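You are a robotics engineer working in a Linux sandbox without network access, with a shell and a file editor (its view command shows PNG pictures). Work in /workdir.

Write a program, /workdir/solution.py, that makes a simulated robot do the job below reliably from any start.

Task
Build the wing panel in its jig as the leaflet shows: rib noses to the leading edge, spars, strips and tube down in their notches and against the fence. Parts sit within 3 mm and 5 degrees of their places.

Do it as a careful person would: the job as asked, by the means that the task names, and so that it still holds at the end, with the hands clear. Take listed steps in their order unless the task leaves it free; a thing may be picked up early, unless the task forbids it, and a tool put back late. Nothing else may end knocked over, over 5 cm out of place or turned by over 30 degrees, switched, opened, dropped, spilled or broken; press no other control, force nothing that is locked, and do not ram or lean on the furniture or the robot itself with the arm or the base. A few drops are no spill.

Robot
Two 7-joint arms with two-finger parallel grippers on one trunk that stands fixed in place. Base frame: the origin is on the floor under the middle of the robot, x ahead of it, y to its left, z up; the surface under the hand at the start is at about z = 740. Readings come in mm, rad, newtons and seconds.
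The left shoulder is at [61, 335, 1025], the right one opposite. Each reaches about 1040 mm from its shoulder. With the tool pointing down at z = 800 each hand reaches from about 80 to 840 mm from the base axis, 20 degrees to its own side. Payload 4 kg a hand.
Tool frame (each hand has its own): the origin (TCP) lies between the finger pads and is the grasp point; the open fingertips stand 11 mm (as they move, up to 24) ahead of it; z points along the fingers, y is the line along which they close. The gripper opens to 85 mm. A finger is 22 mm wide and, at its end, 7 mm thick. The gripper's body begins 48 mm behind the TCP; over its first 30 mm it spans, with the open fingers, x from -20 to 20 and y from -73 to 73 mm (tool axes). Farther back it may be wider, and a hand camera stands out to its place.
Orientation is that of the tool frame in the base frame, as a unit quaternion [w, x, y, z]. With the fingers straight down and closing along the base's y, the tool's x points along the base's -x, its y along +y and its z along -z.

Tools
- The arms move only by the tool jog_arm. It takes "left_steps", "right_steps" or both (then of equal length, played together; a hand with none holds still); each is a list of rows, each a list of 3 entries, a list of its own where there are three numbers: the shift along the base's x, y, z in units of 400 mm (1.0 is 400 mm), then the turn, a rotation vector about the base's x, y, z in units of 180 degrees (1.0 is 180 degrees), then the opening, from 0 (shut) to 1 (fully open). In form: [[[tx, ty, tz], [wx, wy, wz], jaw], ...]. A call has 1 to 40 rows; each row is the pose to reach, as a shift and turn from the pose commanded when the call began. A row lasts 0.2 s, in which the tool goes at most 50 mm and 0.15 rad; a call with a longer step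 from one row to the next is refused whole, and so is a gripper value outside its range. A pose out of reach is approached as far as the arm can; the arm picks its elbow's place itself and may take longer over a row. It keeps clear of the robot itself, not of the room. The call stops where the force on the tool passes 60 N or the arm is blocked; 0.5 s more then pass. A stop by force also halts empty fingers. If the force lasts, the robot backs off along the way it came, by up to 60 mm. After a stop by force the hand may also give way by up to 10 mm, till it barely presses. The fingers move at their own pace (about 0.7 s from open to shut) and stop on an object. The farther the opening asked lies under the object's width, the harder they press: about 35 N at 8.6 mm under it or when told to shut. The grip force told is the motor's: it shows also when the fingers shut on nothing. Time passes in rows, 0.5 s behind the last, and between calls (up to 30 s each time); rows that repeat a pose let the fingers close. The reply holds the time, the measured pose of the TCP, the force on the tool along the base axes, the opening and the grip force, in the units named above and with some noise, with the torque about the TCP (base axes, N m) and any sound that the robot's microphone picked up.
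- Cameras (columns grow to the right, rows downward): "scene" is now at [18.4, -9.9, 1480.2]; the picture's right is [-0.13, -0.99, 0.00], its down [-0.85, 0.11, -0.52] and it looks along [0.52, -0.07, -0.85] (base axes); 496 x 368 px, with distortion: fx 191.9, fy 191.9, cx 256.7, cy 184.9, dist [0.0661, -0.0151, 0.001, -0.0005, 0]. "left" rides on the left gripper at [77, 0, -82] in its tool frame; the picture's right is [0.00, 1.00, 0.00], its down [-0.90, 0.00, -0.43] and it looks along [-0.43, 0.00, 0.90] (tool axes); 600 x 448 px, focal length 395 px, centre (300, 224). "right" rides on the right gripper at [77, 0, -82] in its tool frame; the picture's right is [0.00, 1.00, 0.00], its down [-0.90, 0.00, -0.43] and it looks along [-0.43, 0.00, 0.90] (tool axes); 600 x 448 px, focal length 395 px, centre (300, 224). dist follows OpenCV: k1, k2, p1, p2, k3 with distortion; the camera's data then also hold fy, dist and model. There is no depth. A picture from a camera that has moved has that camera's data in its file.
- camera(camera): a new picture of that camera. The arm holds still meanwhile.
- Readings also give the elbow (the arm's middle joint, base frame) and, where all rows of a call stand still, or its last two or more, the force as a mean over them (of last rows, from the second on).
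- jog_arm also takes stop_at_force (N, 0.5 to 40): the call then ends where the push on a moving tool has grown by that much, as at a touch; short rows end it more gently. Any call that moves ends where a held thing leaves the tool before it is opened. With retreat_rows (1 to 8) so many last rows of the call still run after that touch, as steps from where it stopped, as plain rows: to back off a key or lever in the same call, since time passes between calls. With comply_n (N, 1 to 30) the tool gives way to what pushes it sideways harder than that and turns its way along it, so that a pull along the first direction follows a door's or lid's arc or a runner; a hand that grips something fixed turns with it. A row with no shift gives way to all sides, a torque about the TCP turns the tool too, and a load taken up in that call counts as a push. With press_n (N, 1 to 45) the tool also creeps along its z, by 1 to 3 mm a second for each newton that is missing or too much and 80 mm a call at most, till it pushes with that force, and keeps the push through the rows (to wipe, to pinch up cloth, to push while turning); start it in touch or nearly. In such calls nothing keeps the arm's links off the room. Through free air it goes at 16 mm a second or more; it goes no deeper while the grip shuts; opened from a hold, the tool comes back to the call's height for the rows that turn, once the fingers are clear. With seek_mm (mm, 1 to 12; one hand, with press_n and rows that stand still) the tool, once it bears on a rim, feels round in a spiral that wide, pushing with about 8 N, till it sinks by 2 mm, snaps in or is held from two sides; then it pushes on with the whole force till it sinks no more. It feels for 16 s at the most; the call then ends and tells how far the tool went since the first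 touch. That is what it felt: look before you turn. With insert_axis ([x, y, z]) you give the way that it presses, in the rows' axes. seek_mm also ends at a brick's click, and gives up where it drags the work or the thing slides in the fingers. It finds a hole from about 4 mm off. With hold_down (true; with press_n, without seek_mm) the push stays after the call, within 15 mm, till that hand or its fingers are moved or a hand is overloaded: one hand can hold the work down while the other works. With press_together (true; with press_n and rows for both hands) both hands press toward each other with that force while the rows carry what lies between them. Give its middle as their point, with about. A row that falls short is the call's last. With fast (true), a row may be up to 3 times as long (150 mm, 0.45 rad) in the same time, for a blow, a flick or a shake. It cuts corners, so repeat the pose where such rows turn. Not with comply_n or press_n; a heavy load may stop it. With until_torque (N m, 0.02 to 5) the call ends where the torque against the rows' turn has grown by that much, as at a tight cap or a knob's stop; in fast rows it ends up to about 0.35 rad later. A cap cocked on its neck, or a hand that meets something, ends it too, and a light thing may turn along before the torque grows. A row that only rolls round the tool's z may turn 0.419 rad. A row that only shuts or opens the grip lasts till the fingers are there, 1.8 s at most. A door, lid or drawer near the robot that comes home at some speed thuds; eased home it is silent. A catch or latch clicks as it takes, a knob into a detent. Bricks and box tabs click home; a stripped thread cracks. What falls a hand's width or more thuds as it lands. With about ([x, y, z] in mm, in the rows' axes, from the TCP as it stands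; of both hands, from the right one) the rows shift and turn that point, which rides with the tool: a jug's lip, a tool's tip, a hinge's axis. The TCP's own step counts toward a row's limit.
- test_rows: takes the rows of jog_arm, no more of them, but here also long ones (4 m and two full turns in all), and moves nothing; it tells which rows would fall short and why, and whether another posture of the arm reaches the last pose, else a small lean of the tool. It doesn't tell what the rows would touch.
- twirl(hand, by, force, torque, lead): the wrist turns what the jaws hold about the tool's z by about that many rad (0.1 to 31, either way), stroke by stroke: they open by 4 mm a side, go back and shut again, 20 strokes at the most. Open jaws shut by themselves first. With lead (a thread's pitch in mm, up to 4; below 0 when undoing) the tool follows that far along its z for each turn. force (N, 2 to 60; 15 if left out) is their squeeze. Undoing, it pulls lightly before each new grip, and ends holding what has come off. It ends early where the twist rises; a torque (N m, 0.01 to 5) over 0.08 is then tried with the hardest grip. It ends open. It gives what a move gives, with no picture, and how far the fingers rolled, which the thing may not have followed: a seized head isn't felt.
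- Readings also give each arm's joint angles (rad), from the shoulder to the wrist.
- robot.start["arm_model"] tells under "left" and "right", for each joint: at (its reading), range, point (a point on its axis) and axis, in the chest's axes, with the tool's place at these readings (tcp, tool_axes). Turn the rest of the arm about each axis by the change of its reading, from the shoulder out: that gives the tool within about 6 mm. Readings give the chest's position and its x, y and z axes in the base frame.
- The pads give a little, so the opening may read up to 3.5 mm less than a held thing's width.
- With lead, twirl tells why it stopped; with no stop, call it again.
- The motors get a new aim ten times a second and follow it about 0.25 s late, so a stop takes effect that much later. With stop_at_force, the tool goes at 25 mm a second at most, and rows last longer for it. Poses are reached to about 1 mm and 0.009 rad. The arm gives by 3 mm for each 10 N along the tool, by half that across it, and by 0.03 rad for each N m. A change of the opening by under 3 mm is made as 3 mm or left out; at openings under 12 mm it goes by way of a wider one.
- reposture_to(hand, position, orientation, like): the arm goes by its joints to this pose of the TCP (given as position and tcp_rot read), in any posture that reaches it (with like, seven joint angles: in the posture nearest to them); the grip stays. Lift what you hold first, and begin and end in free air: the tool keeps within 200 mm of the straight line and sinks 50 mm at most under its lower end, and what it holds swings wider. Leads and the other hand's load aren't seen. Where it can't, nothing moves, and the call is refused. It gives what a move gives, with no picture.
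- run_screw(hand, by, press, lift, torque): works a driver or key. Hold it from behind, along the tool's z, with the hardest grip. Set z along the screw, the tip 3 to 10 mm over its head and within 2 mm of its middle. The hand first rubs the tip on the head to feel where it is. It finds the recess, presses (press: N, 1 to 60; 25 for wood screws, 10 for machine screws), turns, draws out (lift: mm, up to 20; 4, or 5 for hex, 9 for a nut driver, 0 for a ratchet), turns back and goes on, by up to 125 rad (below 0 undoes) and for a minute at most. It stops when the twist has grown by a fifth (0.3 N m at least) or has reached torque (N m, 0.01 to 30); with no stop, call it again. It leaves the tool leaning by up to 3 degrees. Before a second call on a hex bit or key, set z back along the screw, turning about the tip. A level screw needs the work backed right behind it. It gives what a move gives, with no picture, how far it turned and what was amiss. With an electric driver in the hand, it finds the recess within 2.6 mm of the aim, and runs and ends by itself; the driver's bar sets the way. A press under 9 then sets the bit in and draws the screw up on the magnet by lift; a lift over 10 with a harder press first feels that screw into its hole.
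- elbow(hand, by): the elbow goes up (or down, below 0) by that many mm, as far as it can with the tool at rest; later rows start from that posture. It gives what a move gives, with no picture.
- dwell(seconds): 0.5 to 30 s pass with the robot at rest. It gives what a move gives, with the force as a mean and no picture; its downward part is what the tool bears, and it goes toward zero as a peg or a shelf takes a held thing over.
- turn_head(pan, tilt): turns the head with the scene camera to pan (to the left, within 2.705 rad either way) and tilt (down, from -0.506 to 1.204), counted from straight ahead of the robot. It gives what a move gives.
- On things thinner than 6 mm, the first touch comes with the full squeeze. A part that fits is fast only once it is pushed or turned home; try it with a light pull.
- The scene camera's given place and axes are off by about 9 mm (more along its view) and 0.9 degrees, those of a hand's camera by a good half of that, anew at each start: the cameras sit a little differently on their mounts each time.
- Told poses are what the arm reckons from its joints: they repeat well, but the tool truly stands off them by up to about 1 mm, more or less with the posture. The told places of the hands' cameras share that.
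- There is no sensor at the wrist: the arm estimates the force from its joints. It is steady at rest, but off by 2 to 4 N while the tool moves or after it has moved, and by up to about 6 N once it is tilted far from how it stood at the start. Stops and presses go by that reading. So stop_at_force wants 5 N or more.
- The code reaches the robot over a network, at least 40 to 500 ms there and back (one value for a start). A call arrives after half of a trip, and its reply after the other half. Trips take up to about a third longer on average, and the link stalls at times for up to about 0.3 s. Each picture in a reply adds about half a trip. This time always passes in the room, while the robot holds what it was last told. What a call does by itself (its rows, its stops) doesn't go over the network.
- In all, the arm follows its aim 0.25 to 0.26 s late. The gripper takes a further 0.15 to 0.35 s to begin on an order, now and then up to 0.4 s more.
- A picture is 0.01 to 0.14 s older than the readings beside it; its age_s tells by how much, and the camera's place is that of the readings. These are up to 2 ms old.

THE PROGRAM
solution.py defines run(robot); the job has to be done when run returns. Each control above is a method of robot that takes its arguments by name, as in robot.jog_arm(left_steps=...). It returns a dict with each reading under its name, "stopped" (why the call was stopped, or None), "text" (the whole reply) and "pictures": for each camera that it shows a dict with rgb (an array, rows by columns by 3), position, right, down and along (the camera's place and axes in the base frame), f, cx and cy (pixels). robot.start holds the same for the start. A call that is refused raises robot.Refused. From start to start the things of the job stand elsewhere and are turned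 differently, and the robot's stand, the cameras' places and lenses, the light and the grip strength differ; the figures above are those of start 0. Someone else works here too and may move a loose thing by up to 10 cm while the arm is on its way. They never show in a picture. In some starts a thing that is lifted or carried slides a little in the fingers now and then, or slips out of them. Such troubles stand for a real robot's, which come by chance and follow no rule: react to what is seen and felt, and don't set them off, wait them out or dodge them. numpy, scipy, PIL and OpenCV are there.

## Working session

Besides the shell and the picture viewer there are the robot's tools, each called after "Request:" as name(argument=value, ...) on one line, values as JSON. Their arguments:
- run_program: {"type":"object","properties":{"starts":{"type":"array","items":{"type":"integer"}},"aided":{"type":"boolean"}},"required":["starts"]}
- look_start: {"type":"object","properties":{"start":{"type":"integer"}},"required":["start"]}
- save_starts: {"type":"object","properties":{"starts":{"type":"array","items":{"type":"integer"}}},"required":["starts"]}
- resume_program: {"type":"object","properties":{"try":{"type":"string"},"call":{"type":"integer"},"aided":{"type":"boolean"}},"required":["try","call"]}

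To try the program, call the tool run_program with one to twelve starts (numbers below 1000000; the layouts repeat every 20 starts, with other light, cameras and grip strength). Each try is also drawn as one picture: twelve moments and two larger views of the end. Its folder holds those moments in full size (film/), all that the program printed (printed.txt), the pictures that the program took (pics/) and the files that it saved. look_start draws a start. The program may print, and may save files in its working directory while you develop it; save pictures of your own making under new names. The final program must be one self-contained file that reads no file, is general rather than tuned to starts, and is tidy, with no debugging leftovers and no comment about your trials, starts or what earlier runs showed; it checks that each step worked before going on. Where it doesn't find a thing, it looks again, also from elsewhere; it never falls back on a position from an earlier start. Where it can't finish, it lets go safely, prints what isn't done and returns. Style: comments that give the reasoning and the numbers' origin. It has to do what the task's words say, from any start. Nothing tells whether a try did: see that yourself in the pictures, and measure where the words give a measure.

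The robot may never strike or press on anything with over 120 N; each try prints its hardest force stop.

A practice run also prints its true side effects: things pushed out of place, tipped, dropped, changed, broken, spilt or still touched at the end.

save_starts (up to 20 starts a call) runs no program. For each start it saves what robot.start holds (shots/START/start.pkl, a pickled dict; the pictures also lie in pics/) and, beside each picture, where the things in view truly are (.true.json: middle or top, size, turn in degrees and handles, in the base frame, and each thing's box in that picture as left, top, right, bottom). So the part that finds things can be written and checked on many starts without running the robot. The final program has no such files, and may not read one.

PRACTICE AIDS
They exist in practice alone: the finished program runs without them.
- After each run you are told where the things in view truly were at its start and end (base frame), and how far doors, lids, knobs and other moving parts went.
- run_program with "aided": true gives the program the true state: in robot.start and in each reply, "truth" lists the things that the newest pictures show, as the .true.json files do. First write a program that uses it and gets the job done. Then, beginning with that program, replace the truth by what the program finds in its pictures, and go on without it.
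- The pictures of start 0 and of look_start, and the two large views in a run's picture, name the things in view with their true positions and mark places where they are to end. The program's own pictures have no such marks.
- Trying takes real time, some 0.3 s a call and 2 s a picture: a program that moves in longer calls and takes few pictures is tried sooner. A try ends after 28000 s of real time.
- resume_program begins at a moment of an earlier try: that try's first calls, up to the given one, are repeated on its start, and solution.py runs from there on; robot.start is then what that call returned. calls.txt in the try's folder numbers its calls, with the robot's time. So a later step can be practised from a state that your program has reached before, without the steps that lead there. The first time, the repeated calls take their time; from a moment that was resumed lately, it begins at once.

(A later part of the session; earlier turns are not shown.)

```bash
cd /workdir && cat src/a_head.py src/e_arm.py src/f_parts.py
```

```text
"""Builds the wing panel in its jig, in the order of the leaflet."""
import cv2
import numpy as np
from scipy.ndimage import gaussian_filter1d, map_coordinates
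from scipy.optimize import least_squares
from scipy.spatial import cKDTree
from scipy.spatial.transform import Rotation

# ---------------------------------------------------------------------------------------------
# The kit (mm). All sizes were measured from close pictures of the jig and the parts.
# Jig frame: origin on the printed plan under the middle of the fifth rib, X toward the leading
# edge, Y toward the fence, Z up.
# ---------------------------------------------------------------------------------------------
BOARD = 12.3                    # plan above the table
BOARD_BOX = (-122.0, -208.0), (110.0, 184.0)
BED = 9.7                       # floor of the comb slots, the saddles and the tip's pads
FENCE_Y, FENCE_TOP = 166.5, 39.7
GAP = 0.6                       # left between a stick and the fence, so that it comes down freely
STATIONS = 160.0 - 40.0 * np.arange(9)
COMBS = (-55.0, 47.0)
# The printed lines: one under each rib, and six along the span.
PLAN_RIBS = STATIONS + [0.07, 0.13, 0.10, 0.12, 0.10, -0.14, -0.20, -0.26, 0.07]
PLAN_SPANS = (86.8, 75.05, 31.05, 22.8, -75.3, -100.3)
# Boxes (low corner, high corner) round all that stands on the plan.
JIG_BOXES = ([((x - 5, -166, -1), (x + 5, 167, 18.7)) for x in COMBS]
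             + [((-102, FENCE_Y, -1), (92, 176.5, FENCE_TOP))]
             + [((a, y - 7, -1), (b, y + 7, 15.8))
                for y in (-100, 100) for a, b in ((18.5, 35.5), (71, 92), (-105, -71))]
             + [((x - 11, -192.5, -1), (x + 11, -170.5, BED)) for x in (-48, 42)])

# ---------------------------------------------------------------------------------------------
# The robot.
# ---------------------------------------------------------------------------------------------
TABLE_GUESS = 740.0             # from the task; the true height comes from the jig
FINGERTIP = 24.0                # ahead of the TCP with the fingers nearly shut
WRIST = 309.5                   # wrist centre behind the TCP, from the arm model
FLYING = 100.0                  # TCP above the plan: the fingertips clear the fence by 35
REACH = 718.0                   # the wrist reaches 735 from the shoulder; keep the elbow bent


class Trouble(Exception):
    """A step that did not work out."""


def turn(axis, degrees):
    return Rotation.from_euler(axis, degrees, degrees=True).as_matrix()


def wrap(degrees):
    return (degrees + 180.0) % 360.0 - 180.0


class Pose:
    """A frame: origin p and axes R (as columns). a @ b chains frames; a(points) maps points."""

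    def __init__(self, p=(0, 0, 0), R=None):
        self.p = np.array(p, float)
        self.R = np.eye(3) if R is None else R

    def __matmul__(self, other):
        return Pose(self(other.p), self.R @ other.R)

    def __call__(self, points):
        return np.asarray(points, float) @ self.R.T + self.p

    @property
    def inv(self):
        return Pose(-self.p @ self.R, self.R.T)

    @property
    def yaw(self):
        return float(np.degrees(np.arctan2(self.R[1, 0], self.R[0, 0])))

    def shifted(self, by):
        return Pose(self.p + by, self.R)

    def nudged(self, d):
        """Moved by d[:3] mm and turned by the rotation vector d[3:] (degrees), in its own axes."""
        return self @ Pose(d[:3], Rotation.from_rotvec(d[3:6], degrees=True).as_matrix())

    def gap(self, other):
        """The nudge that leads from this frame to the other."""
        rel = self.inv @ other
        return np.r_[rel.p, Rotation.from_matrix(rel.R).as_rotvec(degrees=True)]


def level(x, y, z, yaw=0.0):
    return Pose((x, y, z), turn("z", yaw))


def hand_axes(yaw, lean=0.0, roll=0.0):
    """Tool axes with the fingers down. The camera looks along the heading yaw; a positive lean
    swings the fingertips that way, and roll tilts the line along which they close."""
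    return turn("z", yaw) @ turn("y", -lean) @ turn("x", roll) @ np.diag([-1.0, 1.0, -1.0])


def hand_angles(R):
    yaw, pitch, roll = Rotation.from_matrix(R @ np.diag([-1.0, 1.0, -1.0])).as_euler(
        "ZYX", degrees=True)
    return np.array([yaw, -pitch, roll])



# ---------------------------------------------------------------------------------------------
# The arms.
# ---------------------------------------------------------------------------------------------
CAMERA = Pose((77, 0, -82), turn("y", -25.5) @ turn("z", 90))     # in the tool's frame
# The first six joints (degrees) with the hand ahead of its shoulder and the elbow out.
POSTURE = [-50, 45, -65, 90, 40, 80]
SWIVEL = 55.0       # how far the elbow is usually turned outward from straight up


class Arm:
    """One arm with its gripper and camera. It takes and gives poses in the jig's frame; each arm
    has its own idea of where that is, which cancels most of its errors."""

    def __init__(self, robot, side):
        self.robot, self.side = robot, side
        self.sign = 1 if side == "left" else -1
        self.reply = robot.start
        self.jig = Pose()
        self.commanded = self.pose      # in the base frame; a call's rows count from it
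        self.jaw = 85.0
        self.mount, self.gains = np.zeros(6), np.full(3, 1 / 230)
        self.load = None
        model = robot.start["arm_model"][side]
        chest = Pose(robot.start["chest position"], np.array(robot.start["chest axes"]).T)
        self.points, self.axes = chest(model["point"]), np.array(model["axis"]) @ chest.R.T
        self.zero, self.range = np.array(model["at"]), np.array(model["range"])
        self.tool = self.pose
        self.shoulder = self.points[1]

    @property
    def pose(self):
        w, x, y, z = self.reply[self.side + "_tcp_rot"]
        return self.jig.inv @ Pose(self.reply[self.side + "_position"],
                                   Rotation.from_quat((x, y, z, w)).as_matrix())

    @property
    def aim(self):
        return self.jig.inv @ self.commanded

    @property
    def home(self):
        """The waiting place: high in front of its own shoulder, out of the other arm's way."""
        return self.jig.inv @ Pose((430, 400 * self.sign, 1010), hand_axes(180))

    @property
    def width(self):
        return self.reply[self.side + "_width"]

    def twist(self, pose):
        """About where the last joint stands (degrees), and the heading at which it is at zero:
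        when the camera looks back at the shoulder, but for the 35 degrees that the elbow
        stands out to the side."""
        wrist = pose((0, 0, -WRIST)) - self.jig.inv(self.shoulder)
        middle = np.degrees(np.arctan2(wrist[1], wrist[0])) + 180 - 35 * self.sign
        return wrap(hand_angles(pose.R)[0] - middle), middle

    def angles(self, pose):
        """Yaw, lean and roll, the yaw unwound so that no turn passes the last joint's stop."""
        return np.r_[sum(self.twist(pose)), hand_angles(pose.R)[1:]]

    def reaches(self, pose):
        """The wrist is neither too far, nor folded up, nor at the trunk, and the last joint is
        off its stops."""
        wrist = self.jig(pose((0, 0, -WRIST)))
        return (290 < np.linalg.norm(wrist - self.shoulder) < REACH and np.hypot(*wrist[:2]) > 240
                and abs(self.twist(pose)[0]) < 150)

    def links(self, joints):
        """For these joint angles, in the base frame: the tool's pose, and each joint's point and
        axis."""
        turns = Rotation.from_rotvec(self.axes * (joints - self.zero)[:, None]).as_matrix()
        moved, points, axes = Pose(), [], []
        for point, axis, R in zip(self.points, self.axes, turns):
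            points.append(moved(point))
            axes.append(moved.R @ axis)
            moved = moved @ Pose(point - R @ point, R)
        return moved @ self.tool, np.array(points), np.array(axes)

    def posture(self, pose, swivel=SWIVEL):
        """Joint angles for the pose with the elbow out, or None if they would lie near a stop or
        the hand would point along the forearm, where it cannot turn freely."""
        goal = self.jig @ pose
        reach = goal((0, 0, -WRIST)) - self.shoulder
        left = np.cross((0, 0, 1), reach)
        # Normal of the plane through shoulder, elbow and wrist.
        normal = Rotation.from_rotvec(-self.sign * swivel * reach / np.linalg.norm(reach),
                                      degrees=True).apply(left / np.linalg.norm(left))
        joints = np.radians(POSTURE + [-self.sign * self.twist(pose)[0]])
        for _ in range(40):
            tool, points, axes = self.links(joints)
            # An angle counts like the arc that it makes at 300 mm.
            miss = np.r_[goal.p - tool.p, 300 * Rotation.from_matrix(goal.R @ tool.R.T).as_rotvec(),
                         normal @ (self.shoulder - points[3])]
            if np.abs(miss).max() < 0.5:
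                joints = np.radians(wrap(np.degrees(joints)))
                room = np.minimum(joints - self.range[:, 0], self.range[:, 1] - joints).min()
                return joints if room > 0.15 and joints[5] > 0.3 else None
            rates = np.c_[np.cross(axes, tool.p - points), 300 * axes,
                          np.cross(axes, points[3] - points) @ normal * (np.arange(7) < 3)]
            step = np.linalg.solve(rates @ rates.T + 100 * np.eye(7), rates @ miss)
            joints = joints + step * min(1.0, 0.4 / np.abs(step).max())
        return None

    def works_at(self, pose):
        """Whether the arm moves freely at the pose and above it."""
        return all(self.reaches(at) and any(self.posture(at, swivel) is not None
                                            for swivel in (SWIVEL, 30, 80))
                   for at in (pose, pose.shifted((0, 0, 55))))

    def line(self, start, goal, pace):
        """The rows' poses from start to goal. A row may turn 0.15 rad (8.6 degrees) at the most;
        a large turn goes the way round that the last joint allows."""
        gap, a, b = start.gap(goal), self.angles(start), self.angles(goal)
        small = np.linalg.norm(gap[3:]) < 20
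        turning = np.linalg.norm(gap[3:]) if small else np.abs(b - a).sum()
        count = int(np.ceil(max(1, np.linalg.norm(gap[:3]) / pace, turning / 8)))
        return [start.nudged(gap * t) if small else
                Pose(start.p + (goal.p - start.p) * t, hand_axes(*(a + (b - a) * t)))
                for t in np.arange(1, count + 1) / count]

    def mind_load(self):
        if self.load and self.width < self.load.grip.width / 2:
            self.commanded = self.jig @ self.pose
            raise Trouble("it slipped out of the fingers")

    def go(self, *waypoints, jaw=None, pace=45.0, rest=0, stop=None):
        """Straight lines through the waypoints at pace mm a row, then rest rows standing still.
        With stop (N) it halts at a touch. Returns why the robot stopped early, or None."""
        self.jaw = self.jaw if jaw is None else jaw
        path, last = [], self.aim
        for goal in waypoints:
            path += [self.jig @ pose for pose in self.line(last, goal, pace)]
            last = goal
        path += [path[-1]] * rest
        extra = {} if stop is None else {"stop_at_force": stop}
        for first in range(0, len(path), 40):
            start, chunk = self.commanded, path[first:first + 40]
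            rows = [[((pose.p - start.p) / 400).tolist(),
                     (Rotation.from_matrix(pose.R @ start.R.T).as_rotvec() / np.pi).tolist(),
                     self.jaw / 85.0] for pose in chunk]
            self.reply = self.robot.jog_arm(**{self.side + "_steps": rows}, **extra)
            self.commanded, reached = chunk[-1], self.jig @ self.pose
            self.mind_load()
            miss = reached.gap(self.commanded)
            if self.reply["stopped"] and stop is not None and len(waypoints) == 1:
                # After a touch the commanded pose stays on the line, as far as the tool got.
                way = (path[-1].p - start.p) / max(np.linalg.norm(path[-1].p - start.p), 1e-6)
                self.commanded = Pose(start.p + way * ((reached.p - start.p) @ way), start.R)
            elif self.reply["stopped"] or max(np.linalg.norm(miss[:3]) / 8,
                                              np.linalg.norm(miss[3:]) / 2) > 1:
                self.commanded = reached
            else:
                continue
            return self.reply["stopped"] or "it fell short"
        return None

    def move(self, *waypoints, **how):
        """As go, through free air, where nothing should stop the arm."""
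        stopped = self.go(*waypoints, **how)
        if stopped:
            raise Trouble(f"the {self.side} arm did not get there: {stopped}")

    def fly(self, goal, exact=True, **how):
        """To the goal by a way that stays above everything on the table."""
        if self.aim.p[2] < FLYING - 1:
            self.move(self.aim.shifted((0, 0, FLYING - self.aim.p[2])), pace=30)
        stopped = self.go(goal.shifted((0, 0, max(0.0, FLYING - goal.p[2]))), goal, **how)
        if stopped and (exact or self.reply["stopped"]):
            raise Trouble(f"the {self.side} arm did not get there: {stopped}")

    def grip(self, opening):
        """Sets the fingers; a row that does nothing else lasts till they are there."""
        self.go(self.aim, jaw=opening, rest=2)

    def settle(self, goal, yaw_within=0.3, tries=6):
        """The arm leaves out steps under about 1 mm and 0.5 degrees, so it lands a little off, and
        differently each time that it comes from farther away. Come again till it is close."""
        self.move(goal, rest=1)
        for _ in range(tries):
            off = self.pose.p - goal.p
            spin = Rotation.from_matrix(self.pose.R @ goal.R.T).as_rotvec(degrees=True)
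            if np.abs(off).max() < 0.65 and abs(spin[2]) < yaw_within and np.abs(spin).max() < 0.45:
                break
            # Half of the miss is taken for a lasting offset of the commanded pose.
            drift = Rotation.from_rotvec(spin / 2, degrees=True).as_matrix()
            self.commanded = self.jig @ Pose(self.aim.p + off / 2, drift @ self.aim.R)
            self.move(Pose(goal.p + (0, 0, 4), turn("z", 1.3) @ goal.R), goal)

    def swing(self, goal, swivel=SWIVEL):
        """To a pose high above the table by the joints. Along straight lines the elbow drifts to
        where it likes; this way the posture is always a good one."""
        # On the way the tool may sink 50 mm.
        if self.aim.p[2] < FLYING + 29:
            self.go(self.aim.shifted((0, 0, FLYING + 30 - self.aim.p[2])), pace=30)
        joints = self.posture(goal, swivel)
        if joints is None:
            return self.fly(goal)
        pose = self.jig @ goal
        x, y, z, w = Rotation.from_matrix(pose.R).as_quat()
        try:
            self.reply = self.robot.reposture_to(hand=self.side, position=pose.p.tolist(),
                                                 orientation=[w, x, y, z], like=joints.tolist())
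        except self.robot.Refused:
            return self.fly(goal, exact=False)
        self.commanded = pose
        self.mind_load()
        if self.reply["stopped"] or np.linalg.norm(self.pose.p - goal.p) > 8:
            self.commanded = self.jig @ self.pose

    def look(self):
        picture = self.robot.camera(camera=self.side)["pictures"][self.side]
        self.gains = white_balance(picture["rgb"], self.gains)
        return View(picture, self.jig, self.pose, self.width, self.mount, self.gains)

    def look_at(self, target, offset, yaw=180.0, show=None):
        """A picture of the target from about target + offset, the hand's heading about yaw, with
        the points show in it if that can be. Out of reach, the hand turns about the line of
        sight and draws toward its waiting place."""
        distance = np.linalg.norm(offset)
        homeward = (self.home.p - target - offset) * (1, 1, 0)
        homeward *= distance / max(np.linalg.norm(homeward), 1.0)
        options = []
        for step in np.arange(0, 1, 0.08):
            way = -(offset + step * homeward)
            way /= np.linalg.norm(way)
            for spin in range(-90, 91, 15):
                x, y, z = turn("z", -yaw - spin) @ way
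                # The middle of what the fingers leave free lies 14 degrees off the tool's axis.
                roll = np.arcsin(np.clip(y / 0.97, -1, 1))
                lean = np.arctan2(x, -z) - np.arctan2(0.243, 0.97 * np.cos(roll))
                axes = hand_axes(yaw + spin, np.degrees(lean), np.degrees(roll))
                pose = Pose(target - distance * way - axes @ CAMERA.p, axes)
                pose = pose.shifted(way * max(0.0, FLYING + 25 - pose.p[2]) / way[2])
                if axes[2, 2] < -0.7 and self.reaches(pose):
                    q = (pose @ CAMERA).inv([target] if show is None else show)
                    # The free part of the picture, in focal lengths from its middle.
                    outside = (np.abs(q[:, :2] / q[:, 2:] - (0, -0.17)) - (0.73, 0.37)).max()
                    options.append((step + abs(spin) / 150 + 4 * max(outside, 0), pose))
        for _, pose in sorted(options, key=lambda option: option[0]):
            if self.posture(pose) is not None:
                self.swing(pose)
                # Pictures are a little older than the readings, so come to rest first.
                self.go(self.aim, jaw=85.0, rest=2)
                return self.look()
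        raise Trouble(f"the {self.side} hand cannot get a view of that place")


# ---------------------------------------------------------------------------------------------
# The leaflet's steps.
# ---------------------------------------------------------------------------------------------
CARRY = 64.0        # a carried part's underside above the plan: 24 over the fence
HOVER = 50.0        # where it is measured: near the plan's lines, but clear of all if it has slid


class Stock:
    """Where a kind of part is laid out: the hand on that side, the middle and half size of the
    area, the height above the table, and the turns in which the parts usually lie."""

    def __init__(self, side, middle, half, rest, angles):
        self.side, self.half, self.angles = side, np.array(half, float), angles
        self.middle = np.array([*middle, rest - BOARD])


RACK = Stock("right", (-20, -380), (200, 200), 15.3, np.arange(-45, 46, 2))
RAILS = Stock("left", (0, 330), (190, 170), 12.3, np.arange(60, 121, 1))
STOCKS = {"ply": RACK, "balsa": RACK, "spar": RAILS, "strip": RAILS, "leading": RAILS,
          "trailing": RAILS,
          "tube": Stock("left", (-190, 60), (140, 330), 0, np.arange(0, 180, 3)),
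          "tip": Stock("right", (-190, -160), (140, 330), 0, np.arange(0, 360, 3))}


class Part:
    """A part and how to handle it. place is its pose in the jig. The fingers may take it at any
    of the spots along it, best first, their tips coming down to toe above its underside. In the
    jig the tips have to stay above floor; if need be the part slides the rest."""

    def __init__(self, name, kind, place, spots, toe, floor=2.0):
        self.name, self.kind, self.place = name, kind, place
        self.spots, self.toe, self.floor = spots, toe, floor
        self.solid, self.stock = SOLIDS[kind], STOCKS[kind]
        self.stick, self.rib = self.solid.long == 1, kind in ("ply", "balsa")
        self.carry = HOVER if self.rib else CARRY       # a rib does not pass over the fence
        # The ways to lay it in one place, rolled and end for end, and those that look the same.
        spine, corners = self.solid.spine, self.solid.corners
        self.variants = [spine @ Pose(R=turn("zx", (about, roll))) @ spine.inv
                         for roll in (0, 90, 180, 270) for about in (0, 180)]
        self.symmetries = [variant for variant in self.variants
                           if cKDTree(corners).query(variant(corners))[0].max() < 0.1]
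        self.keyed = len(self.symmetries) < len(self.variants)
        # Spots that will do for lifting it or handing it over.
        self.holds = np.array([0, 1, -1, 2, -2, 3, -3]) / 4 * self.solid.box[1][self.solid.long]

    def doubt(self, along=0.0, across=0.0, up=0.0, roll=0.0, pitch=0.0, yaw=0.0, side=0):
        """Freedoms for fit_solid, named as the part lies with that side up."""
        axes = np.abs(np.rint(self.solid.spine.R @ turn("x", side)))
        return np.r_[axes @ (along, across, up), axes @ (roll, pitch, yaw)]

    def heading(self, pose):
        return (pose @ self.solid.spine).yaw

    def distance(self, a, b):
        """How far the corner that moves most lies apart in two poses."""
        corners = self.solid.corners
        return min(np.linalg.norm((a @ same)(corners) - b(corners), axis=1).max()
                   for same in self.symmetries)

    def in_stock(self, pose):
        """Whether it rests as it was laid out."""
        return any((pose @ same).R[2, 2] > 0.96 and abs((pose @ same).p[2] - self.stock.middle[2]) < 3
                   for same in self.symmetries)


class Grip:
    """A way to hold a part: at a spot along it, from its top (side 0) or from so many degrees
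    round it. With hand 180 the camera is on the other side; lean and roll tilt the hand."""

    def __init__(self, part, spot, side=0, hand=0, lean=0, roll=0):
        self.side = side
        self.final = side == 0 and spot in part.spots       # it can be put in with this grip
        frame = Pose(spot * np.eye(3)[part.solid.long], part.solid.spine.R @ turn("x", side))
        section = frame.inv(part.solid.points)
        section = section[np.abs(section[:, 0]) < 11]
        low, high = section.min(0), section.max(0)
        _, self.width, height = high - low
        # Slanted faces, as the tip has, need more room.
        self.opening = self.width + (14 if part.kind == "tip" else 9) + 0.45 * abs(roll)
        toe = min(part.toe, max(height - 8, 1.2)) if side == 0 else max(height - 13, -3)
        # How much higher the fingers may stay if they meet something.
        self.spare = height - toe - min(5, height / 2)
        axes = turn("x", roll) @ hand_axes(hand, lean)
        # The pad's middle, 9 mm behind its tip, is at the spot and its lowest corner at toe.
        pad = np.array([0, (low[1] + high[1]) / 2,
                        low[2] + toe + 11 * abs(axes[2, 0]) - 9 * axes[2, 2]])
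        self.point, self.up = frame(pad), frame.R @ turn("x", roll)[:, 2]
        self.tool = frame @ Pose(pad - (FINGERTIP - 9) * axes[:, 2], axes)
        # Where the fingertips are clear of any part, and well back from there.
        self.over = self.tool.shifted(32 * self.up)
        self.away = self.over @ Pose((0, 0, -70))

    def clears(self, other):
        """Whether two hands can hold the part with these grips at once, and come and go."""
        pairs = [(self.tool, other.tool), (self.over, other.tool), (self.tool, other.over)]
        return not any(inside((b.inv @ a)(hand_points(self.opening)), hand_boxes(other.opening), 10)
                       for a, b in pairs)


def leaflet():
    """The parts in the leaflet's order."""
    y = FENCE_Y - 165.0 - GAP
    bays = [20, 60, -20, -60]       # midway between two ribs, and near a stick's middle
    crest = [13, 38, -12]           # where a rib is high and has no notch
    ends = [62, -35, -60]
    # The fence stands 5 mm from the first rib and the last rib 5 mm from the tip, too near for a
    # finger: it stays above them. The tip is held at its rear, where that rib is lowest. The
    # finger at the lower spar thickens upward and would meet the front comb.
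    return ([Part("lower spar", "spar", level(27, y, BED), bays, 1.0, floor=14.5),
             Part("rib 1", "ply", level(0, STATIONS[0], BED), crest, 16.5, floor=FENCE_TOP + 1)]
            + [Part(f"rib {k + 1}", "ply" if k < 3 else "balsa", level(0, STATIONS[k], BED),
                    crest + ends, 14.0, floor=20.5) for k in range(1, 9)]
            + [Part("leading edge", "leading", level(81.5, y, BED), bays, 0.0),
               Part("trailing edge", "trailing", level(-88, y, BED), bays, -4.0),
               Part("joiner tube", "tube", level(-1, y + 115, BED + 13), [-16, 24], 1.2),
               Part("wing tip", "tip", level(0, -181.5, BED), [-64], 3.5, floor=26.0),
               Part("top spar", "spar", level(27, y, BED + 19.7), bays, -3.0),
               Part("front strip", "strip", level(55, y, BED + 17.3), bays, -3.0),
               Part("rear strip", "strip", level(-38, y, BED + 13.3), bays, -3.0)])
```

```bash
cd /workdir && cat dev.py drop.py && cat src/d_stray.py
```

```text
# ---- development logging (not part of the final program) ----
import pickle, traceback, time
np.set_printoptions(precision=2,suppress=True,linewidth=200)
_f=open('log.txt','w'); _D={'views':[],'fits':[],'calls':[]}; _S={'part':None,'step':'','t':0,'truth':None,'b':None,'all':{},'rel':None}
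def log(*a): _f.write(' '.join(map(str,a))+'\n'); _f.flush()
_print=print
def print(*a): _print(*a); log('PRINT',*a)
_KIND={'plywood rib':'ply','balsa rib':'balsa','trailing edge':'trailing','leading edge':'leading','carbon strip':'strip','spruce spar':'spar','brass joiner tube':'tube','wing tip':'tip'}
def _call(r,k,kw): return getattr(r,k)(**kw)
class _Robot:
    def __init__(s,r): s._r=r; s.start=r.start; s.Refused=r.Refused; s.n=0
    def __getattr__(s,k):
        def call(**kw):
            rep=_call(s._r,k,kw); s.n+=1
            _S['t']=rep.get('time',_S['t']); T=rep.get('truth'); T=T['things'] if isinstance(T,dict) else T
            if T is not None: _S['truth']=T
            if k=='camera': _S['pic']=rep['pictures'][kw['camera']]
            _D['calls'].append(dict(n=s.n,call=k,part=_S['part'],step=_S['step'],truth=T,kw=kw,rep={q:v for q,v in rep.items() if q not in('pictures','truth','text')}))
            if rep.get('stopped'): log('    STOP',s.n,_S['step'],str(rep['stopped']).split('): ')[-1][:40])
            for line in rep.get('text','').split('\n'):
                if 'sound' in line.lower() or 'thud' in line.lower(): log('    SOUND',s.n,line[:100])
            return rep
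        return call
def _near(arm,kind,P):
    if not _S['truth']: return ''
    S=SOLIDS[kind]; W=arm.jig@P; c=W((S.box[0]+S.box[1])/2)
    t=min([t for t in _S['truth'] if _KIND.get(t['name'])==kind],key=lambda t:np.linalg.norm(t['centre']-c),default=None)
    return '' if t is None else f"T{np.round((t['centre']-c)@W.R,1)} y{wrap(t['yaw']+90-W.yaw):.0f} t{t['tilt']}"
_look=Arm.look
def look(arm):
    v=_look(arm); p=dict(_S['pic']); p['rgb']=cv2.imencode('.png',np.asarray(p['rgb']))[1]; v.n=len(_D['views']); v.arm=arm
    j7=np.degrees(arm.reply[arm.side+'_joint angles'][6]); miss=np.abs(arm.pose.gap(arm.aim)).max()
    if abs(j7)>160 or miss>2: log('   j7',round(j7),round(arm.twist(arm.pose)[0]),hand_angles(arm.pose.R),miss)
    _D['views'].append(dict(n=arm.robot.n,part=_S['part'],step=_S['step'],side=arm.side,pic=p,jig=(arm.jig.p,arm.jig.R),tool=(arm.pose.p,arm.pose.R),width=arm.width,mount=arm.mount,gains=arm.gains,truth=_S['truth'],q=arm.reply[arm.side+'_joint angles'],elbow=arm.reply[arm.side+'_elbow'],twist=arm.twist(arm.pose)[0]))
    return v
Arm.look=look
_fit=fit_solid
def fit_solid(views,solid,pose,doubt,pivot=(0,0,0),others=(),**kw):
    out=_fit(views,solid,pose,doubt,pivot,others,**kw); P,sh=out[:2]; kind=[k for k in SOLIDS if SOLIDS[k] is solid][0]
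    _D['fits'].append(dict(part=_S['part'],step=_S['step'],views=[v.n for v in views],cams=[(v.camera.p,v.camera.R) for v in views],kind=kind,start=(pose.p,pose.R),doubt=doubt,pivot=pivot,pose=(P.p,P.R),share=sh,others=[(a.p,a.R,s.outline,s.half,s.frame.p,s.frame.R) for a,s in others]))
    if _S['step'] not in('examine','hunt'): log('   fit',_S['step'],[v.n for v in views],(pose@Pose(pivot)).gap(P@Pose(pivot)),sh,_near(views[-1].arm,kind,P))
    return out
_fj=fit_jig
def fit_jig(view,jig,covers=(),*a,**kw):
    J,s=_fj(view,jig,covers,*a,**kw)
    if covers: log('   jig',view.n,Pose().gap(J),round(s,2))
    return J,s
_cal=calibrate
def calibrate(views):
    m,j,e=_cal(views); log('cal',m,j.p,round(j.yaw,2),round(e,2)); return m,j,e
_spot=spot
def spot(view,kind,*a,**kw):
    F=_spot(view,kind,*a,**kw); log('   spot',view.n,kind,[(round(s,2),*np.round([*P.p[:2],P.yaw]).astype(int).tolist()) for s,P in F]); return F
def _show(P): return np.round([*P.p,*Rotation.from_matrix(P.R).as_euler('ZYX',degrees=True)]).astype(int).tolist()
_fs=find_strays
def find_strays(clues,solid,known):
    t=time.process_time(); F=_fs(clues,solid,known); views=[c.view for c in clues]; kind=[k for k in SOLIDS if SOLIDS[k] is solid][0]
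    _D.setdefault('hunts',[]).append(dict(views=[v.n for v in views],kind=kind,known=known,found=[(s,P.p,P.R) for s,P in F],part=_S['part']))
    log('   strays',views[0].n,round(time.process_time()-t),[(round(s,2),_show(P),_near(views[0].arm,kind,P)) for s,P in F[:2]]); return F
_rs=refine_stray
def refine_stray(clues,solid,pose):
    s,P=_rs(clues,solid,pose); views=[c.view for c in clues]; kind=[k for k in SOLIDS if SOLIDS[k] is solid][0]
    _D.setdefault('refines',[]).append(dict(views=[v.n for v in views],kind=kind,start=(pose.p,pose.R),found=(s,P.p,P.R),part=_S['part']))
    log('   refine',views[0].n,round(s,2),_show(P),_near(views[0].arm,kind,P)); return s,P
def _wrap(name):
    f=getattr(Builder,name)
    def g(b,*a,**kw):
        old=_S['step']; _S['step']=name; k=len(_D['fits'])
        if name=='install': _S['part']=a[0].name; log(f"{_S['t']:.0f}s call {b.robot.n}",a[0].name)
        if name=='feel_fence': h=a[0].held
        try: r=f(b,*a,**kw)
        except Trouble as e: log('   TROUBLE',b.robot.n,name,e); raise
        finally: _S['step']=old
        if name=='examine': log('   examine',len(_D['views'])-1,round(r[1],2),[round(float(f['share'].sum()),2) for f in _D['fits'][k:]],a[2].gap(r[0]),_near(a[0],a[1].kind,r[0]))
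        if name=='choose_grip': log('   grip',r[0].side,'side',r[2].side,hand_angles((r[1]@r[2].tool).R).round(),r[2].point.round())
        if name=='hunt': log('   HUNT',b.robot.n,None if r is None else (_show(r),_near(a[0],a[1].kind,r)))
        if name=='plan_hand_over': log('   PLAN',b.robot.n,r[0].point.round(),hand_angles((r[1]@a[0].held.inv).R).round(),hand_angles((r[1]@r[0].tool).R).round(),r[2])
        if name=='clasp': log('' if r else 'BLOCKED','   clasp',b.robot.n,a[0].width,(a[2]@a[3].tool).gap(a[0].pose)[:3].round(1),a[0].reply[a[0].side+'_contact_force'])
        if name=='seated' and not r: log('   UNSEATED')
        if name=='feel_fence': log('   fence',h.gap(a[0].held)[1].round(2))
        if name=='lower':
            arm,part=a[0].arm,a[0].part; P=b.local[arm.side].inv@a[0].pose
            log('   lower',b.robot.n,round(r,2),part.place.gap(P),arm.reply[arm.side+'_contact_force'],arm.width,_near(arm,part.kind,a[0].pose))
        return r
    setattr(Builder,name,g)
for _n in [n for n in vars(Builder) if n[0]!='_' and n not in('other','park','obstacles','fingers','side_view','build','look_across','free','fits_place','meeting')]: _wrap(_n)
_run=run
def run(robot):
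    try: _run(_Robot(robot))
    except Exception: log('CRASH',[l.strip()[-40:] for l in traceback.format_exc().split('\n') if 'File' in l and ', in g' not in l][-4:],traceback.format_exc().split('\n')[-2]); _print(traceback.format_exc()[-80:])
    finally:
        log('end',_S['t']); pickle.dump(_D,open('data.pkl','wb'))

# ---- development: open the fingers once for each part on its way, to practise the recovery ----
_rng=np.random.default_rng(int(time.time()*1000)%100000); _DROP={'done':set()}
ATTEMPTS=4
_leaflet=leaflet
def leaflet(): return [p for p in _leaflet() if p.name in SUBSET]
def _call(r,k,kw):
    part=_S['part']
    if k=='jog_arm' and _S['step'] in('insert','feel_fence') and part not in _DROP['done'] and part in DROPS:
        _DROP['done'].add(part); key=[q for q in kw if q.endswith('_steps')][0]; rows=kw[key]; n=int(_rng.integers(1,len(rows)+1))
        rows=[list(x) for x in rows[:n]]; r.jog_arm(**{key:rows}); rows=[[[0,0,0],[0,0,0],0.0]]
        if part in TILTS and _rng.random()<TILTS[part]:
            arm=_S['b'].arms[key[:-6]]; ax=(arm.jig.R@Rotation.from_rotvec(np.array(kw[key][n-1][1])*np.pi).as_matrix()@arm.aim.R)[:,0]*_rng.choice((-1,1))
            rows=[[[0,0,0.005*j],(ax*j*7/180).tolist(),0.0] for j in range(1,7)]; log('  TILT')
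        r.jog_arm(**{key:rows+[[*rows[-1][:2],0.6]]}); rep=r.jog_arm(**{key:[[[0,0,0],[0,0,0],0.0]]*2}); log('  DROP',n,len(kw[key]))
        return dict(rep,stopped='dropped for practice')
    return getattr(r,k)(**kw)
_install=Builder.install
def install(b,part):
    _S['b']=b
    try: _install(b,part)
    except Trouble as e: log('GIVEUP',part.name)
Builder.install=install


# ---------------------------------------------------------------------------------------------
# Finding a part that has fallen and may lie anyhow, from several views.
# ---------------------------------------------------------------------------------------------
def changes(view, before):
    """How surely each pixel differs from an earlier picture from nearly the same place."""
    rays = view.rays(np.moveaxis(np.indices(view.rgb.shape[:2])[::-1], 0, -1))
    uv = before.pixels(view.camera.p - rays * view.camera.p[2] / np.minimum(rays[..., 2:], -0.01))
    now, then = (cv2.GaussianBlur(each.tone, (0, 0), 0.7) for each in (view, before))
    then = cv2.remap(then, uv.astype(np.float32), None, cv2.INTER_LINEAR,
                     borderMode=cv2.BORDER_REPLICATE)
    then *= np.median(now / then, (0, 1))
    # What a shift by a pixel explains is no change.
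    excess = np.maximum(now - cv2.dilate(then, None), cv2.erode(then, None) - now).clip(0)
    return np.clip(np.linalg.norm(excess, axis=2) / 0.03 - 0.3, 0, 1)


class Clues:
    """Where a view shows the outline of something that has a kind's colour and, if there is a
    picture from before, is new: a map for each of 16 directions that the outline may face."""

    def __init__(self, view, kind, before=None):
        self.view = view
        down, right = np.gradient(cv2.GaussianBlur(view.tone, (0, 0), 0.8), axis=(0, 1))
        like = 0.2 + 0.8 * likeness(view, view.rgb, kind, 1.5)
        if before is not None:
            like *= 0.1 + 0.9 * changes(view, before)
        maps = []
        for angle in np.arange(16) * np.pi / 8:
            c, s = np.cos(angle), np.sin(angle)
            edge = (np.linalg.norm(c * right + s * down, axis=2)
                    - 2 * np.linalg.norm(c * down - s * right, axis=2))
            within, without = (cv2.warpAffine(like, np.array([[1, 0, k * c], [0, 1, k * s]]),
                                              like.shape[::-1]) for k in (1.7, -2))
            clue = np.clip(edge / 0.025, 0, 1) * within * (1 - 0.3 * without)
            maps.append(cv2.GaussianBlur(clue, (0, 0), 0.8))
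        # What cannot be seen speaks neither for nor against a part.
        seen = np.pad(view.clear()[3:-3, 3:-3], 3)
        self.maps = np.where(seen, maps, 0.15).astype(np.float32)

    def at(self, points, normals):
        """The clues at points for outlines that face along normals, both in the camera's axes."""
        uv = self.view.f * points[..., :2] / points[..., 2:] + self.view.centre
        u, v = (np.clip(np.rint(uv[..., k]), 0, self.maps.shape[2 - k] - 1).astype(int)
                for k in (0, 1))
        facing = np.rint(np.arctan2(normals[..., 1], normals[..., 0]) * 8 / np.pi).astype(int)
        return self.maps[facing % 16, v, u]

    def along(self, a, b):
        """The mean clue on the lines from the points a to the points b, on their better side."""
        a, b = (self.view.camera.inv(end)[:, None] for end in (a, b))
        points, normals = a + (b - a) * np.linspace(0.05, 0.95, 8)[:, None], np.cross(a, b)
        return np.maximum(self.at(points, normals).mean(1), self.at(points, -normals).mean(1))

    def rate(self, solid, R, p):
        """The mean clue on the solid's outline, for many poses (axes R, origins p) at once."""
        some = slice(None, None, len(solid.points) // 90 | 1)
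        points, tangents, faces = solid.points[some], solid.tangents[some], solid.faces[some]
        eyes = ((self.view.camera.p - p)[:, None] @ R)[:, 0]
        # The outline runs where one face turns toward the eye and the other away.
        front, back = (eyes @ faces[:, k].T > (points * faces[:, k]).sum(1) for k in (0, 1))
        pose, edge = np.nonzero(front != back)
        sight = points[edge] - eyes[pose]
        normals = np.cross(sight, tangents[edge])
        normals *= np.sign((normals * faces.sum(1)[edge]).sum(1, keepdims=True))
        seen = np.stack([sight, normals], 1) @ (R.transpose(0, 2, 1) @ self.view.camera.R)[pose]
        return np.bincount(pose, self.at(seen[:, 0], seen[:, 1])) / np.bincount(pose)


def straight_edges(clues, known, count=80):
    """Straight edges of the right colour in space, as pairs of ends: each one that a view shows
    is set at the heights at which the other views show it too. Those that run along the known
    points are left out."""
    heights = np.arange(-BOARD, 65, 1.5)
    heights = np.stack(np.meshgrid(heights, heights), -1).reshape(-1, 2, 1)
    found = []
    for clue in clues:
        view = clue.view
        # Wood stands out from the mat in red, and from the plan in blue.
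        for channel in (0, 2):
            segments = cv2.createLineSegmentDetector().detect(
                np.ascontiguousarray(view.rgb[..., channel], np.uint8))[0]
            for uv in () if segments is None else segments.reshape(-1, 2, 2):
                length = np.linalg.norm(uv[1] - uv[0])
                rays = view.rays(uv)
                if length < 12 or clue.along(*(view.camera.p + rays[:, None]))[0] < 0.3:
                    continue
                a, b = np.moveaxis(view.camera.p + rays * (heights - view.camera.p[2]) / rays[:, 2:],
                                   1, 0)
                lying = np.abs(b - a)[:, 2] < 0.6 * np.linalg.norm(b - a, axis=1)
                a, b = a[lying], b[lying]
                score = np.mean([other.along(a, b) for other in clues], 0)
                best = score.argmax()
                found.append((score[best] + 0.1 * np.log(length), a[best], b[best]))
    edges, known = [], cKDTree(known)
    for _, a, b in sorted(found, key=lambda edge: -edge[0]):
        if len(edges) < count and known.query(np.linspace(a, b, 5))[0].max() > 3 and all(
                np.linalg.norm(np.cross([a - c, b - c], d - c), axis=1).max()
                > 1.5 * np.linalg.norm(d - c) for c, d in edges):
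            edges.append((a, b))
    return edges


def rate(clues, solid, R, p):
    """The mean clue over all views; no part lies in the table."""
    sunk = (R[:, 2] @ solid.corners.T).min(1) + p[:, 2] < -BOARD - 4
    return np.mean([clue.rate(solid, R, p) for clue in clues], 0) - sunk


def scatter(clues, solid, pose, shifts, turns, keep):
    """The best of the poses shifted and turned from this one in the axes of the solid's spine, as
    (score, pose)."""
    spine = pose @ solid.spine
    R = spine.R @ turns.as_matrix() @ solid.spine.R.T
    p = spine(shifts) - R @ solid.spine.p
    score = rate(clues, solid, R, p)
    return [(float(score[k]), Pose(p[k], R[k])) for k in np.argsort(-score)[:keep]]


def climb(clues, solid, pose, random):
    """The nearest peak of the score, by random steps that get smaller."""
    tilt = np.degrees(2 / solid.box[1][solid.long])
    for size in np.geomspace(1, 0.15, 14):
        steps = random.normal(size=(70, 6)) * (random.random((70, 6)) < 0.4)
        steps *= size * np.array([10, 2, 2, 12, tilt, tilt])
        steps[0] = 0
        turns = Rotation.from_rotvec(steps[:, 3:], degrees=True)
        score, pose = scatter(clues, solid, pose, steps[:, :3], turns, 1)[0]
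    return score, pose


def spins(random, count):
    """Turns about x by any angle, half of them also end for end."""
    angles = np.c_[random.choice((0, 180), count), random.uniform(0, 360, count)]
    return Rotation.from_euler("zx", angles, degrees=True)


def distinct(found, solid, known):
    """The finds best first, without those that lie in a better one or among the known points."""
    kept, taken = [], known
    for score, pose in sorted(found, key=lambda find: -find[0]):
        if (cKDTree(taken).query(pose(solid.points))[0] < 3.5).mean() < 0.4:
            kept.append((score, pose))
            taken = np.r_[taken, pose(solid.points)]
    return kept


def find_strays(clues, solid, known):
    """Solids in any pose, as (score, pose), best first."""
    random = np.random.default_rng(0)
    # Lay a point of one of the solid's long edges on each edge found, at any roll about it.
    frames = np.stack([solid.tangents, solid.faces[:, 0],
                       np.cross(solid.tangents, solid.faces[:, 0])], 1)
    lengthwise = np.flatnonzero(np.abs(solid.tangents[:, solid.long]) > 0.95)
    seeds = []
    for a, b in straight_edges(clues, known):
        rows = random.choice(lengthwise, 1500)
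        R = Rotation.align_vectors([b - a], [(1, 0, 0)])[0] * spins(random, 1500)
        R = R.as_matrix() @ frames[rows]
        p = (a + b) / 2 - (R @ solid.points[rows, :, None])[..., 0]
        score = rate(clues, solid, R, p)
        seeds += [(score[k], Pose(p[k], R[k])) for k in np.argsort(score)[-2:]]
    seeds.sort(key=lambda seed: -seed[0])
    return distinct([climb(clues, solid, pose, random) for _, pose in seeds[:60]], solid, known)


def refine_stray(clues, solid, pose):
    """The best pose about this one, rolled and turned end for end as it may be."""
    random = np.random.default_rng(0)
    shifts = random.normal(size=(12000, 3)) * (10, 2.5, 2.5)
    seeds = scatter(clues, solid, pose, shifts, spins(random, 12000), 20) + [(0, pose)]
    return max((climb(clues, solid, seed, random) for _, seed in seeds), key=lambda find: find[0])
```

Request:
run_program(starts=[41,42], aided=true)

```text
start 41: the program ran to its end; ended at 2315 s after 922 calls; force stops 0; side effects: none; picture: runs/021_start41/film.png
truly, at the start (base frame, mm): plywood rib middle [381.0, -456.0, 769.0], turned -92.0 degrees; plywood rib middle [385.0, -318.0, 769.0], turned -92.0 degrees; plywood rib middle [383.0, -387.0, 769.0], turned -92.0 degrees; balsa rib middle [386.0, -295.0, 769.0], turned -92.0 degrees; balsa rib middle [384.0, -341.0, 769.0], turned -92.0 degrees; balsa rib middle [384.0, -364.0, 769.0], turned -92.0 degrees; balsa rib middle [382.0, -410.0, 769.0], turned -92.0 degrees; balsa rib middle [381.0, -433.0, 769.0], turned -92.0 degrees; balsa rib middle [380.0, -479.0, 769.0], turned -92.0 degrees; trailing edge middle [447.0, 368.0, 756.0], turned -5.0 degrees; leading edge middle [443.0, 326.0, 759.0], turned -5.0 degrees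; carbon strip middle [441.0, 294.0, 755.0], turned -5.0 degrees; spruce spar middle [438.0, 266.0, 756.0], turned -5.0 degrees; carbon strip middle [436.0, 237.0, 755.0], turned -5.0 degrees; spruce spar middle [433.0, 208.0, 756.0], turned -5.0 degrees; brass joiner tube middle [318.0, 89.0, 744.0], turned 133.0 degrees
truly, at the end (base frame, mm): plywood rib middle [382.0, -467.0, 769.0], turned -91.0 degrees; plywood rib middle [498.0, 105.0, 775.0], turned -90.0 degrees; plywood rib middle [474.0, -5.0, 753.0], turned -178.0 degrees; balsa rib middle [500.0, -15.0, 775.0], turned -90.0 degrees; balsa rib middle [383.0, -352.0, 769.0], turned -91.0 degrees; balsa rib middle [384.0, -375.0, 769.0], turned -91.0 degrees; balsa rib middle [383.0, -421.0, 769.0], turned -91.0 degrees; balsa rib middle [383.0, -444.0, 769.0], turned -91.0 degrees; balsa rib middle [447.0, -335.0, 762.0], turned 179.0 degrees; trailing edge middle [398.0, -4.0, 762.0], turned -73.0 degrees; leading edge middle [588.0, -56.0, 769.0], turned 90.0 degrees; carbon strip middle [441.0, 294.0, 755.0], turned -5.0 degrees; spruce spar middle [438.0, 266.0, 756.0], turned -5.0 degrees; carbon strip middle [436.0, 237.0, 755.0], turned -5.0 degrees; spruce spar middle [433.0, 208.0, 756.0], turned -5.0 degrees; brass joiner tube middle [506.0, 62.0, 775.0], turned 91.0 degrees
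rib 1: it slipped out of the fingers
rib 2: it slipped out of the fingers
rib 2: the fingers cannot get at it
rib 2: the fingers cannot get at it
rib 2: the fingers cannot get at it
rib 4: it slipped out of the fingers
rib 5: it slipped out of the fingers
rib 5: the fingers shut to 31.2 mm, not 27.5
rib 5: the left arm did not get there: it fell short
rib 5: the fingers shut to 0.0 mm, not 27.4
leading edge: it slipped out of the fingers
trailing edge: it slipped out of the fingers
trailing edge: the right arm did not get there: it fell short
trailing edge: the fingers shut to 26.4 mm, not 25.0
trailing edge: the fingers shut to 26.4 mm, not 25.0
joiner tube: it slipped out of the fingers
joiner tube: it does not go into its place
wing tip: it slipped out of the fingers

start 42: the program ran to its end; ended at 2259 s after 948 calls; force stops 0; side effects: none; picture: runs/021_start42/film.png
truly, at the start (base frame, mm): plywood rib middle [543.0, -302.0, 769.0], turned -90.0 degrees; plywood rib middle [542.0, -164.0, 769.0], turned -90.0 degrees; plywood rib middle [542.0, -233.0, 769.0], turned -90.0 degrees; balsa rib middle [542.0, -141.0, 769.0], turned -90.0 degrees; balsa rib middle [542.0, -187.0, 769.0], turned -90.0 degrees; balsa rib middle [542.0, -210.0, 769.0], turned -90.0 degrees; balsa rib middle [542.0, -256.0, 769.0], turned -90.0 degrees; balsa rib middle [542.0, -279.0, 769.0], turned -90.0 degrees; balsa rib middle [543.0, -325.0, 769.0], turned -90.0 degrees; trailing edge middle [593.0, 482.0, 756.0], turned -2.0 degrees; leading edge middle [565.0, 432.0, 759.0], turned 178.0 degrees; carbon strip middle [590.0, 408.0, 755.0], turned -2.0 degrees; spruce spar middle [589.0, 379.0, 756.0], turned -2.0 degrees; carbon strip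 middle [588.0, 350.0, 755.0], turned -2.0 degrees; spruce spar middle [586.0, 321.0, 756.0], turned -2.0 degrees; brass joiner tube middle [408.0, 120.0, 744.0], turned -113.0 degrees
truly, at the end (base frame, mm): plywood rib middle [542.0, -303.0, 769.0], turned -89.0 degrees; plywood rib middle [606.0, 255.0, 775.0], turned -90.0 degrees; plywood rib middle [606.0, 215.0, 775.0], turned -90.0 degrees; balsa rib middle [606.0, 135.0, 775.0], turned -90.0 degrees; balsa rib middle [542.0, -185.0, 769.0], turned -89.0 degrees; balsa rib middle [541.0, -211.0, 769.0], turned -89.0 degrees; balsa rib middle [542.0, -257.0, 769.0], turned -89.0 degrees; balsa rib middle [542.0, -280.0, 769.0], turned -89.0 degrees; balsa rib middle [606.0, 95.0, 775.0], turned -90.0 degrees; trailing edge middle [518.0, 96.0, 764.0], turned -90.0 degrees; leading edge middle [688.0, 96.0, 769.0], turned 90.0 degrees; carbon strip middle [590.0, 408.0, 755.0], turned -3.0 degrees; spruce spar middle [589.0, 379.0, 756.0], turned -2.0 degrees; carbon strip middle [588.0, 350.0, 755.0], turned -2.0 degrees; spruce spar middle [586.0, 322.0, 756.0], turned -3.0 degrees; brass joiner tube middle [605.0, 201.0, 774.0], turned -90.0 degrees
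rib 1: it slipped out of the fingers
rib 1: the fingers cannot get at it
rib 1: the fingers cannot get at it
rib 2: it slipped out of the fingers
rib 4: it slipped out of the fingers
rib 5: it slipped out of the fingers
leading edge: it slipped out of the fingers
trailing edge: it slipped out of the fingers
trailing edge: the fingers cannot get at it
trailing edge: the fingers cannot get at it
joiner tube: it slipped out of the fingers
wing tip: it slipped out of the fingers
wing tip: the left arm did not get there: it fell short
```

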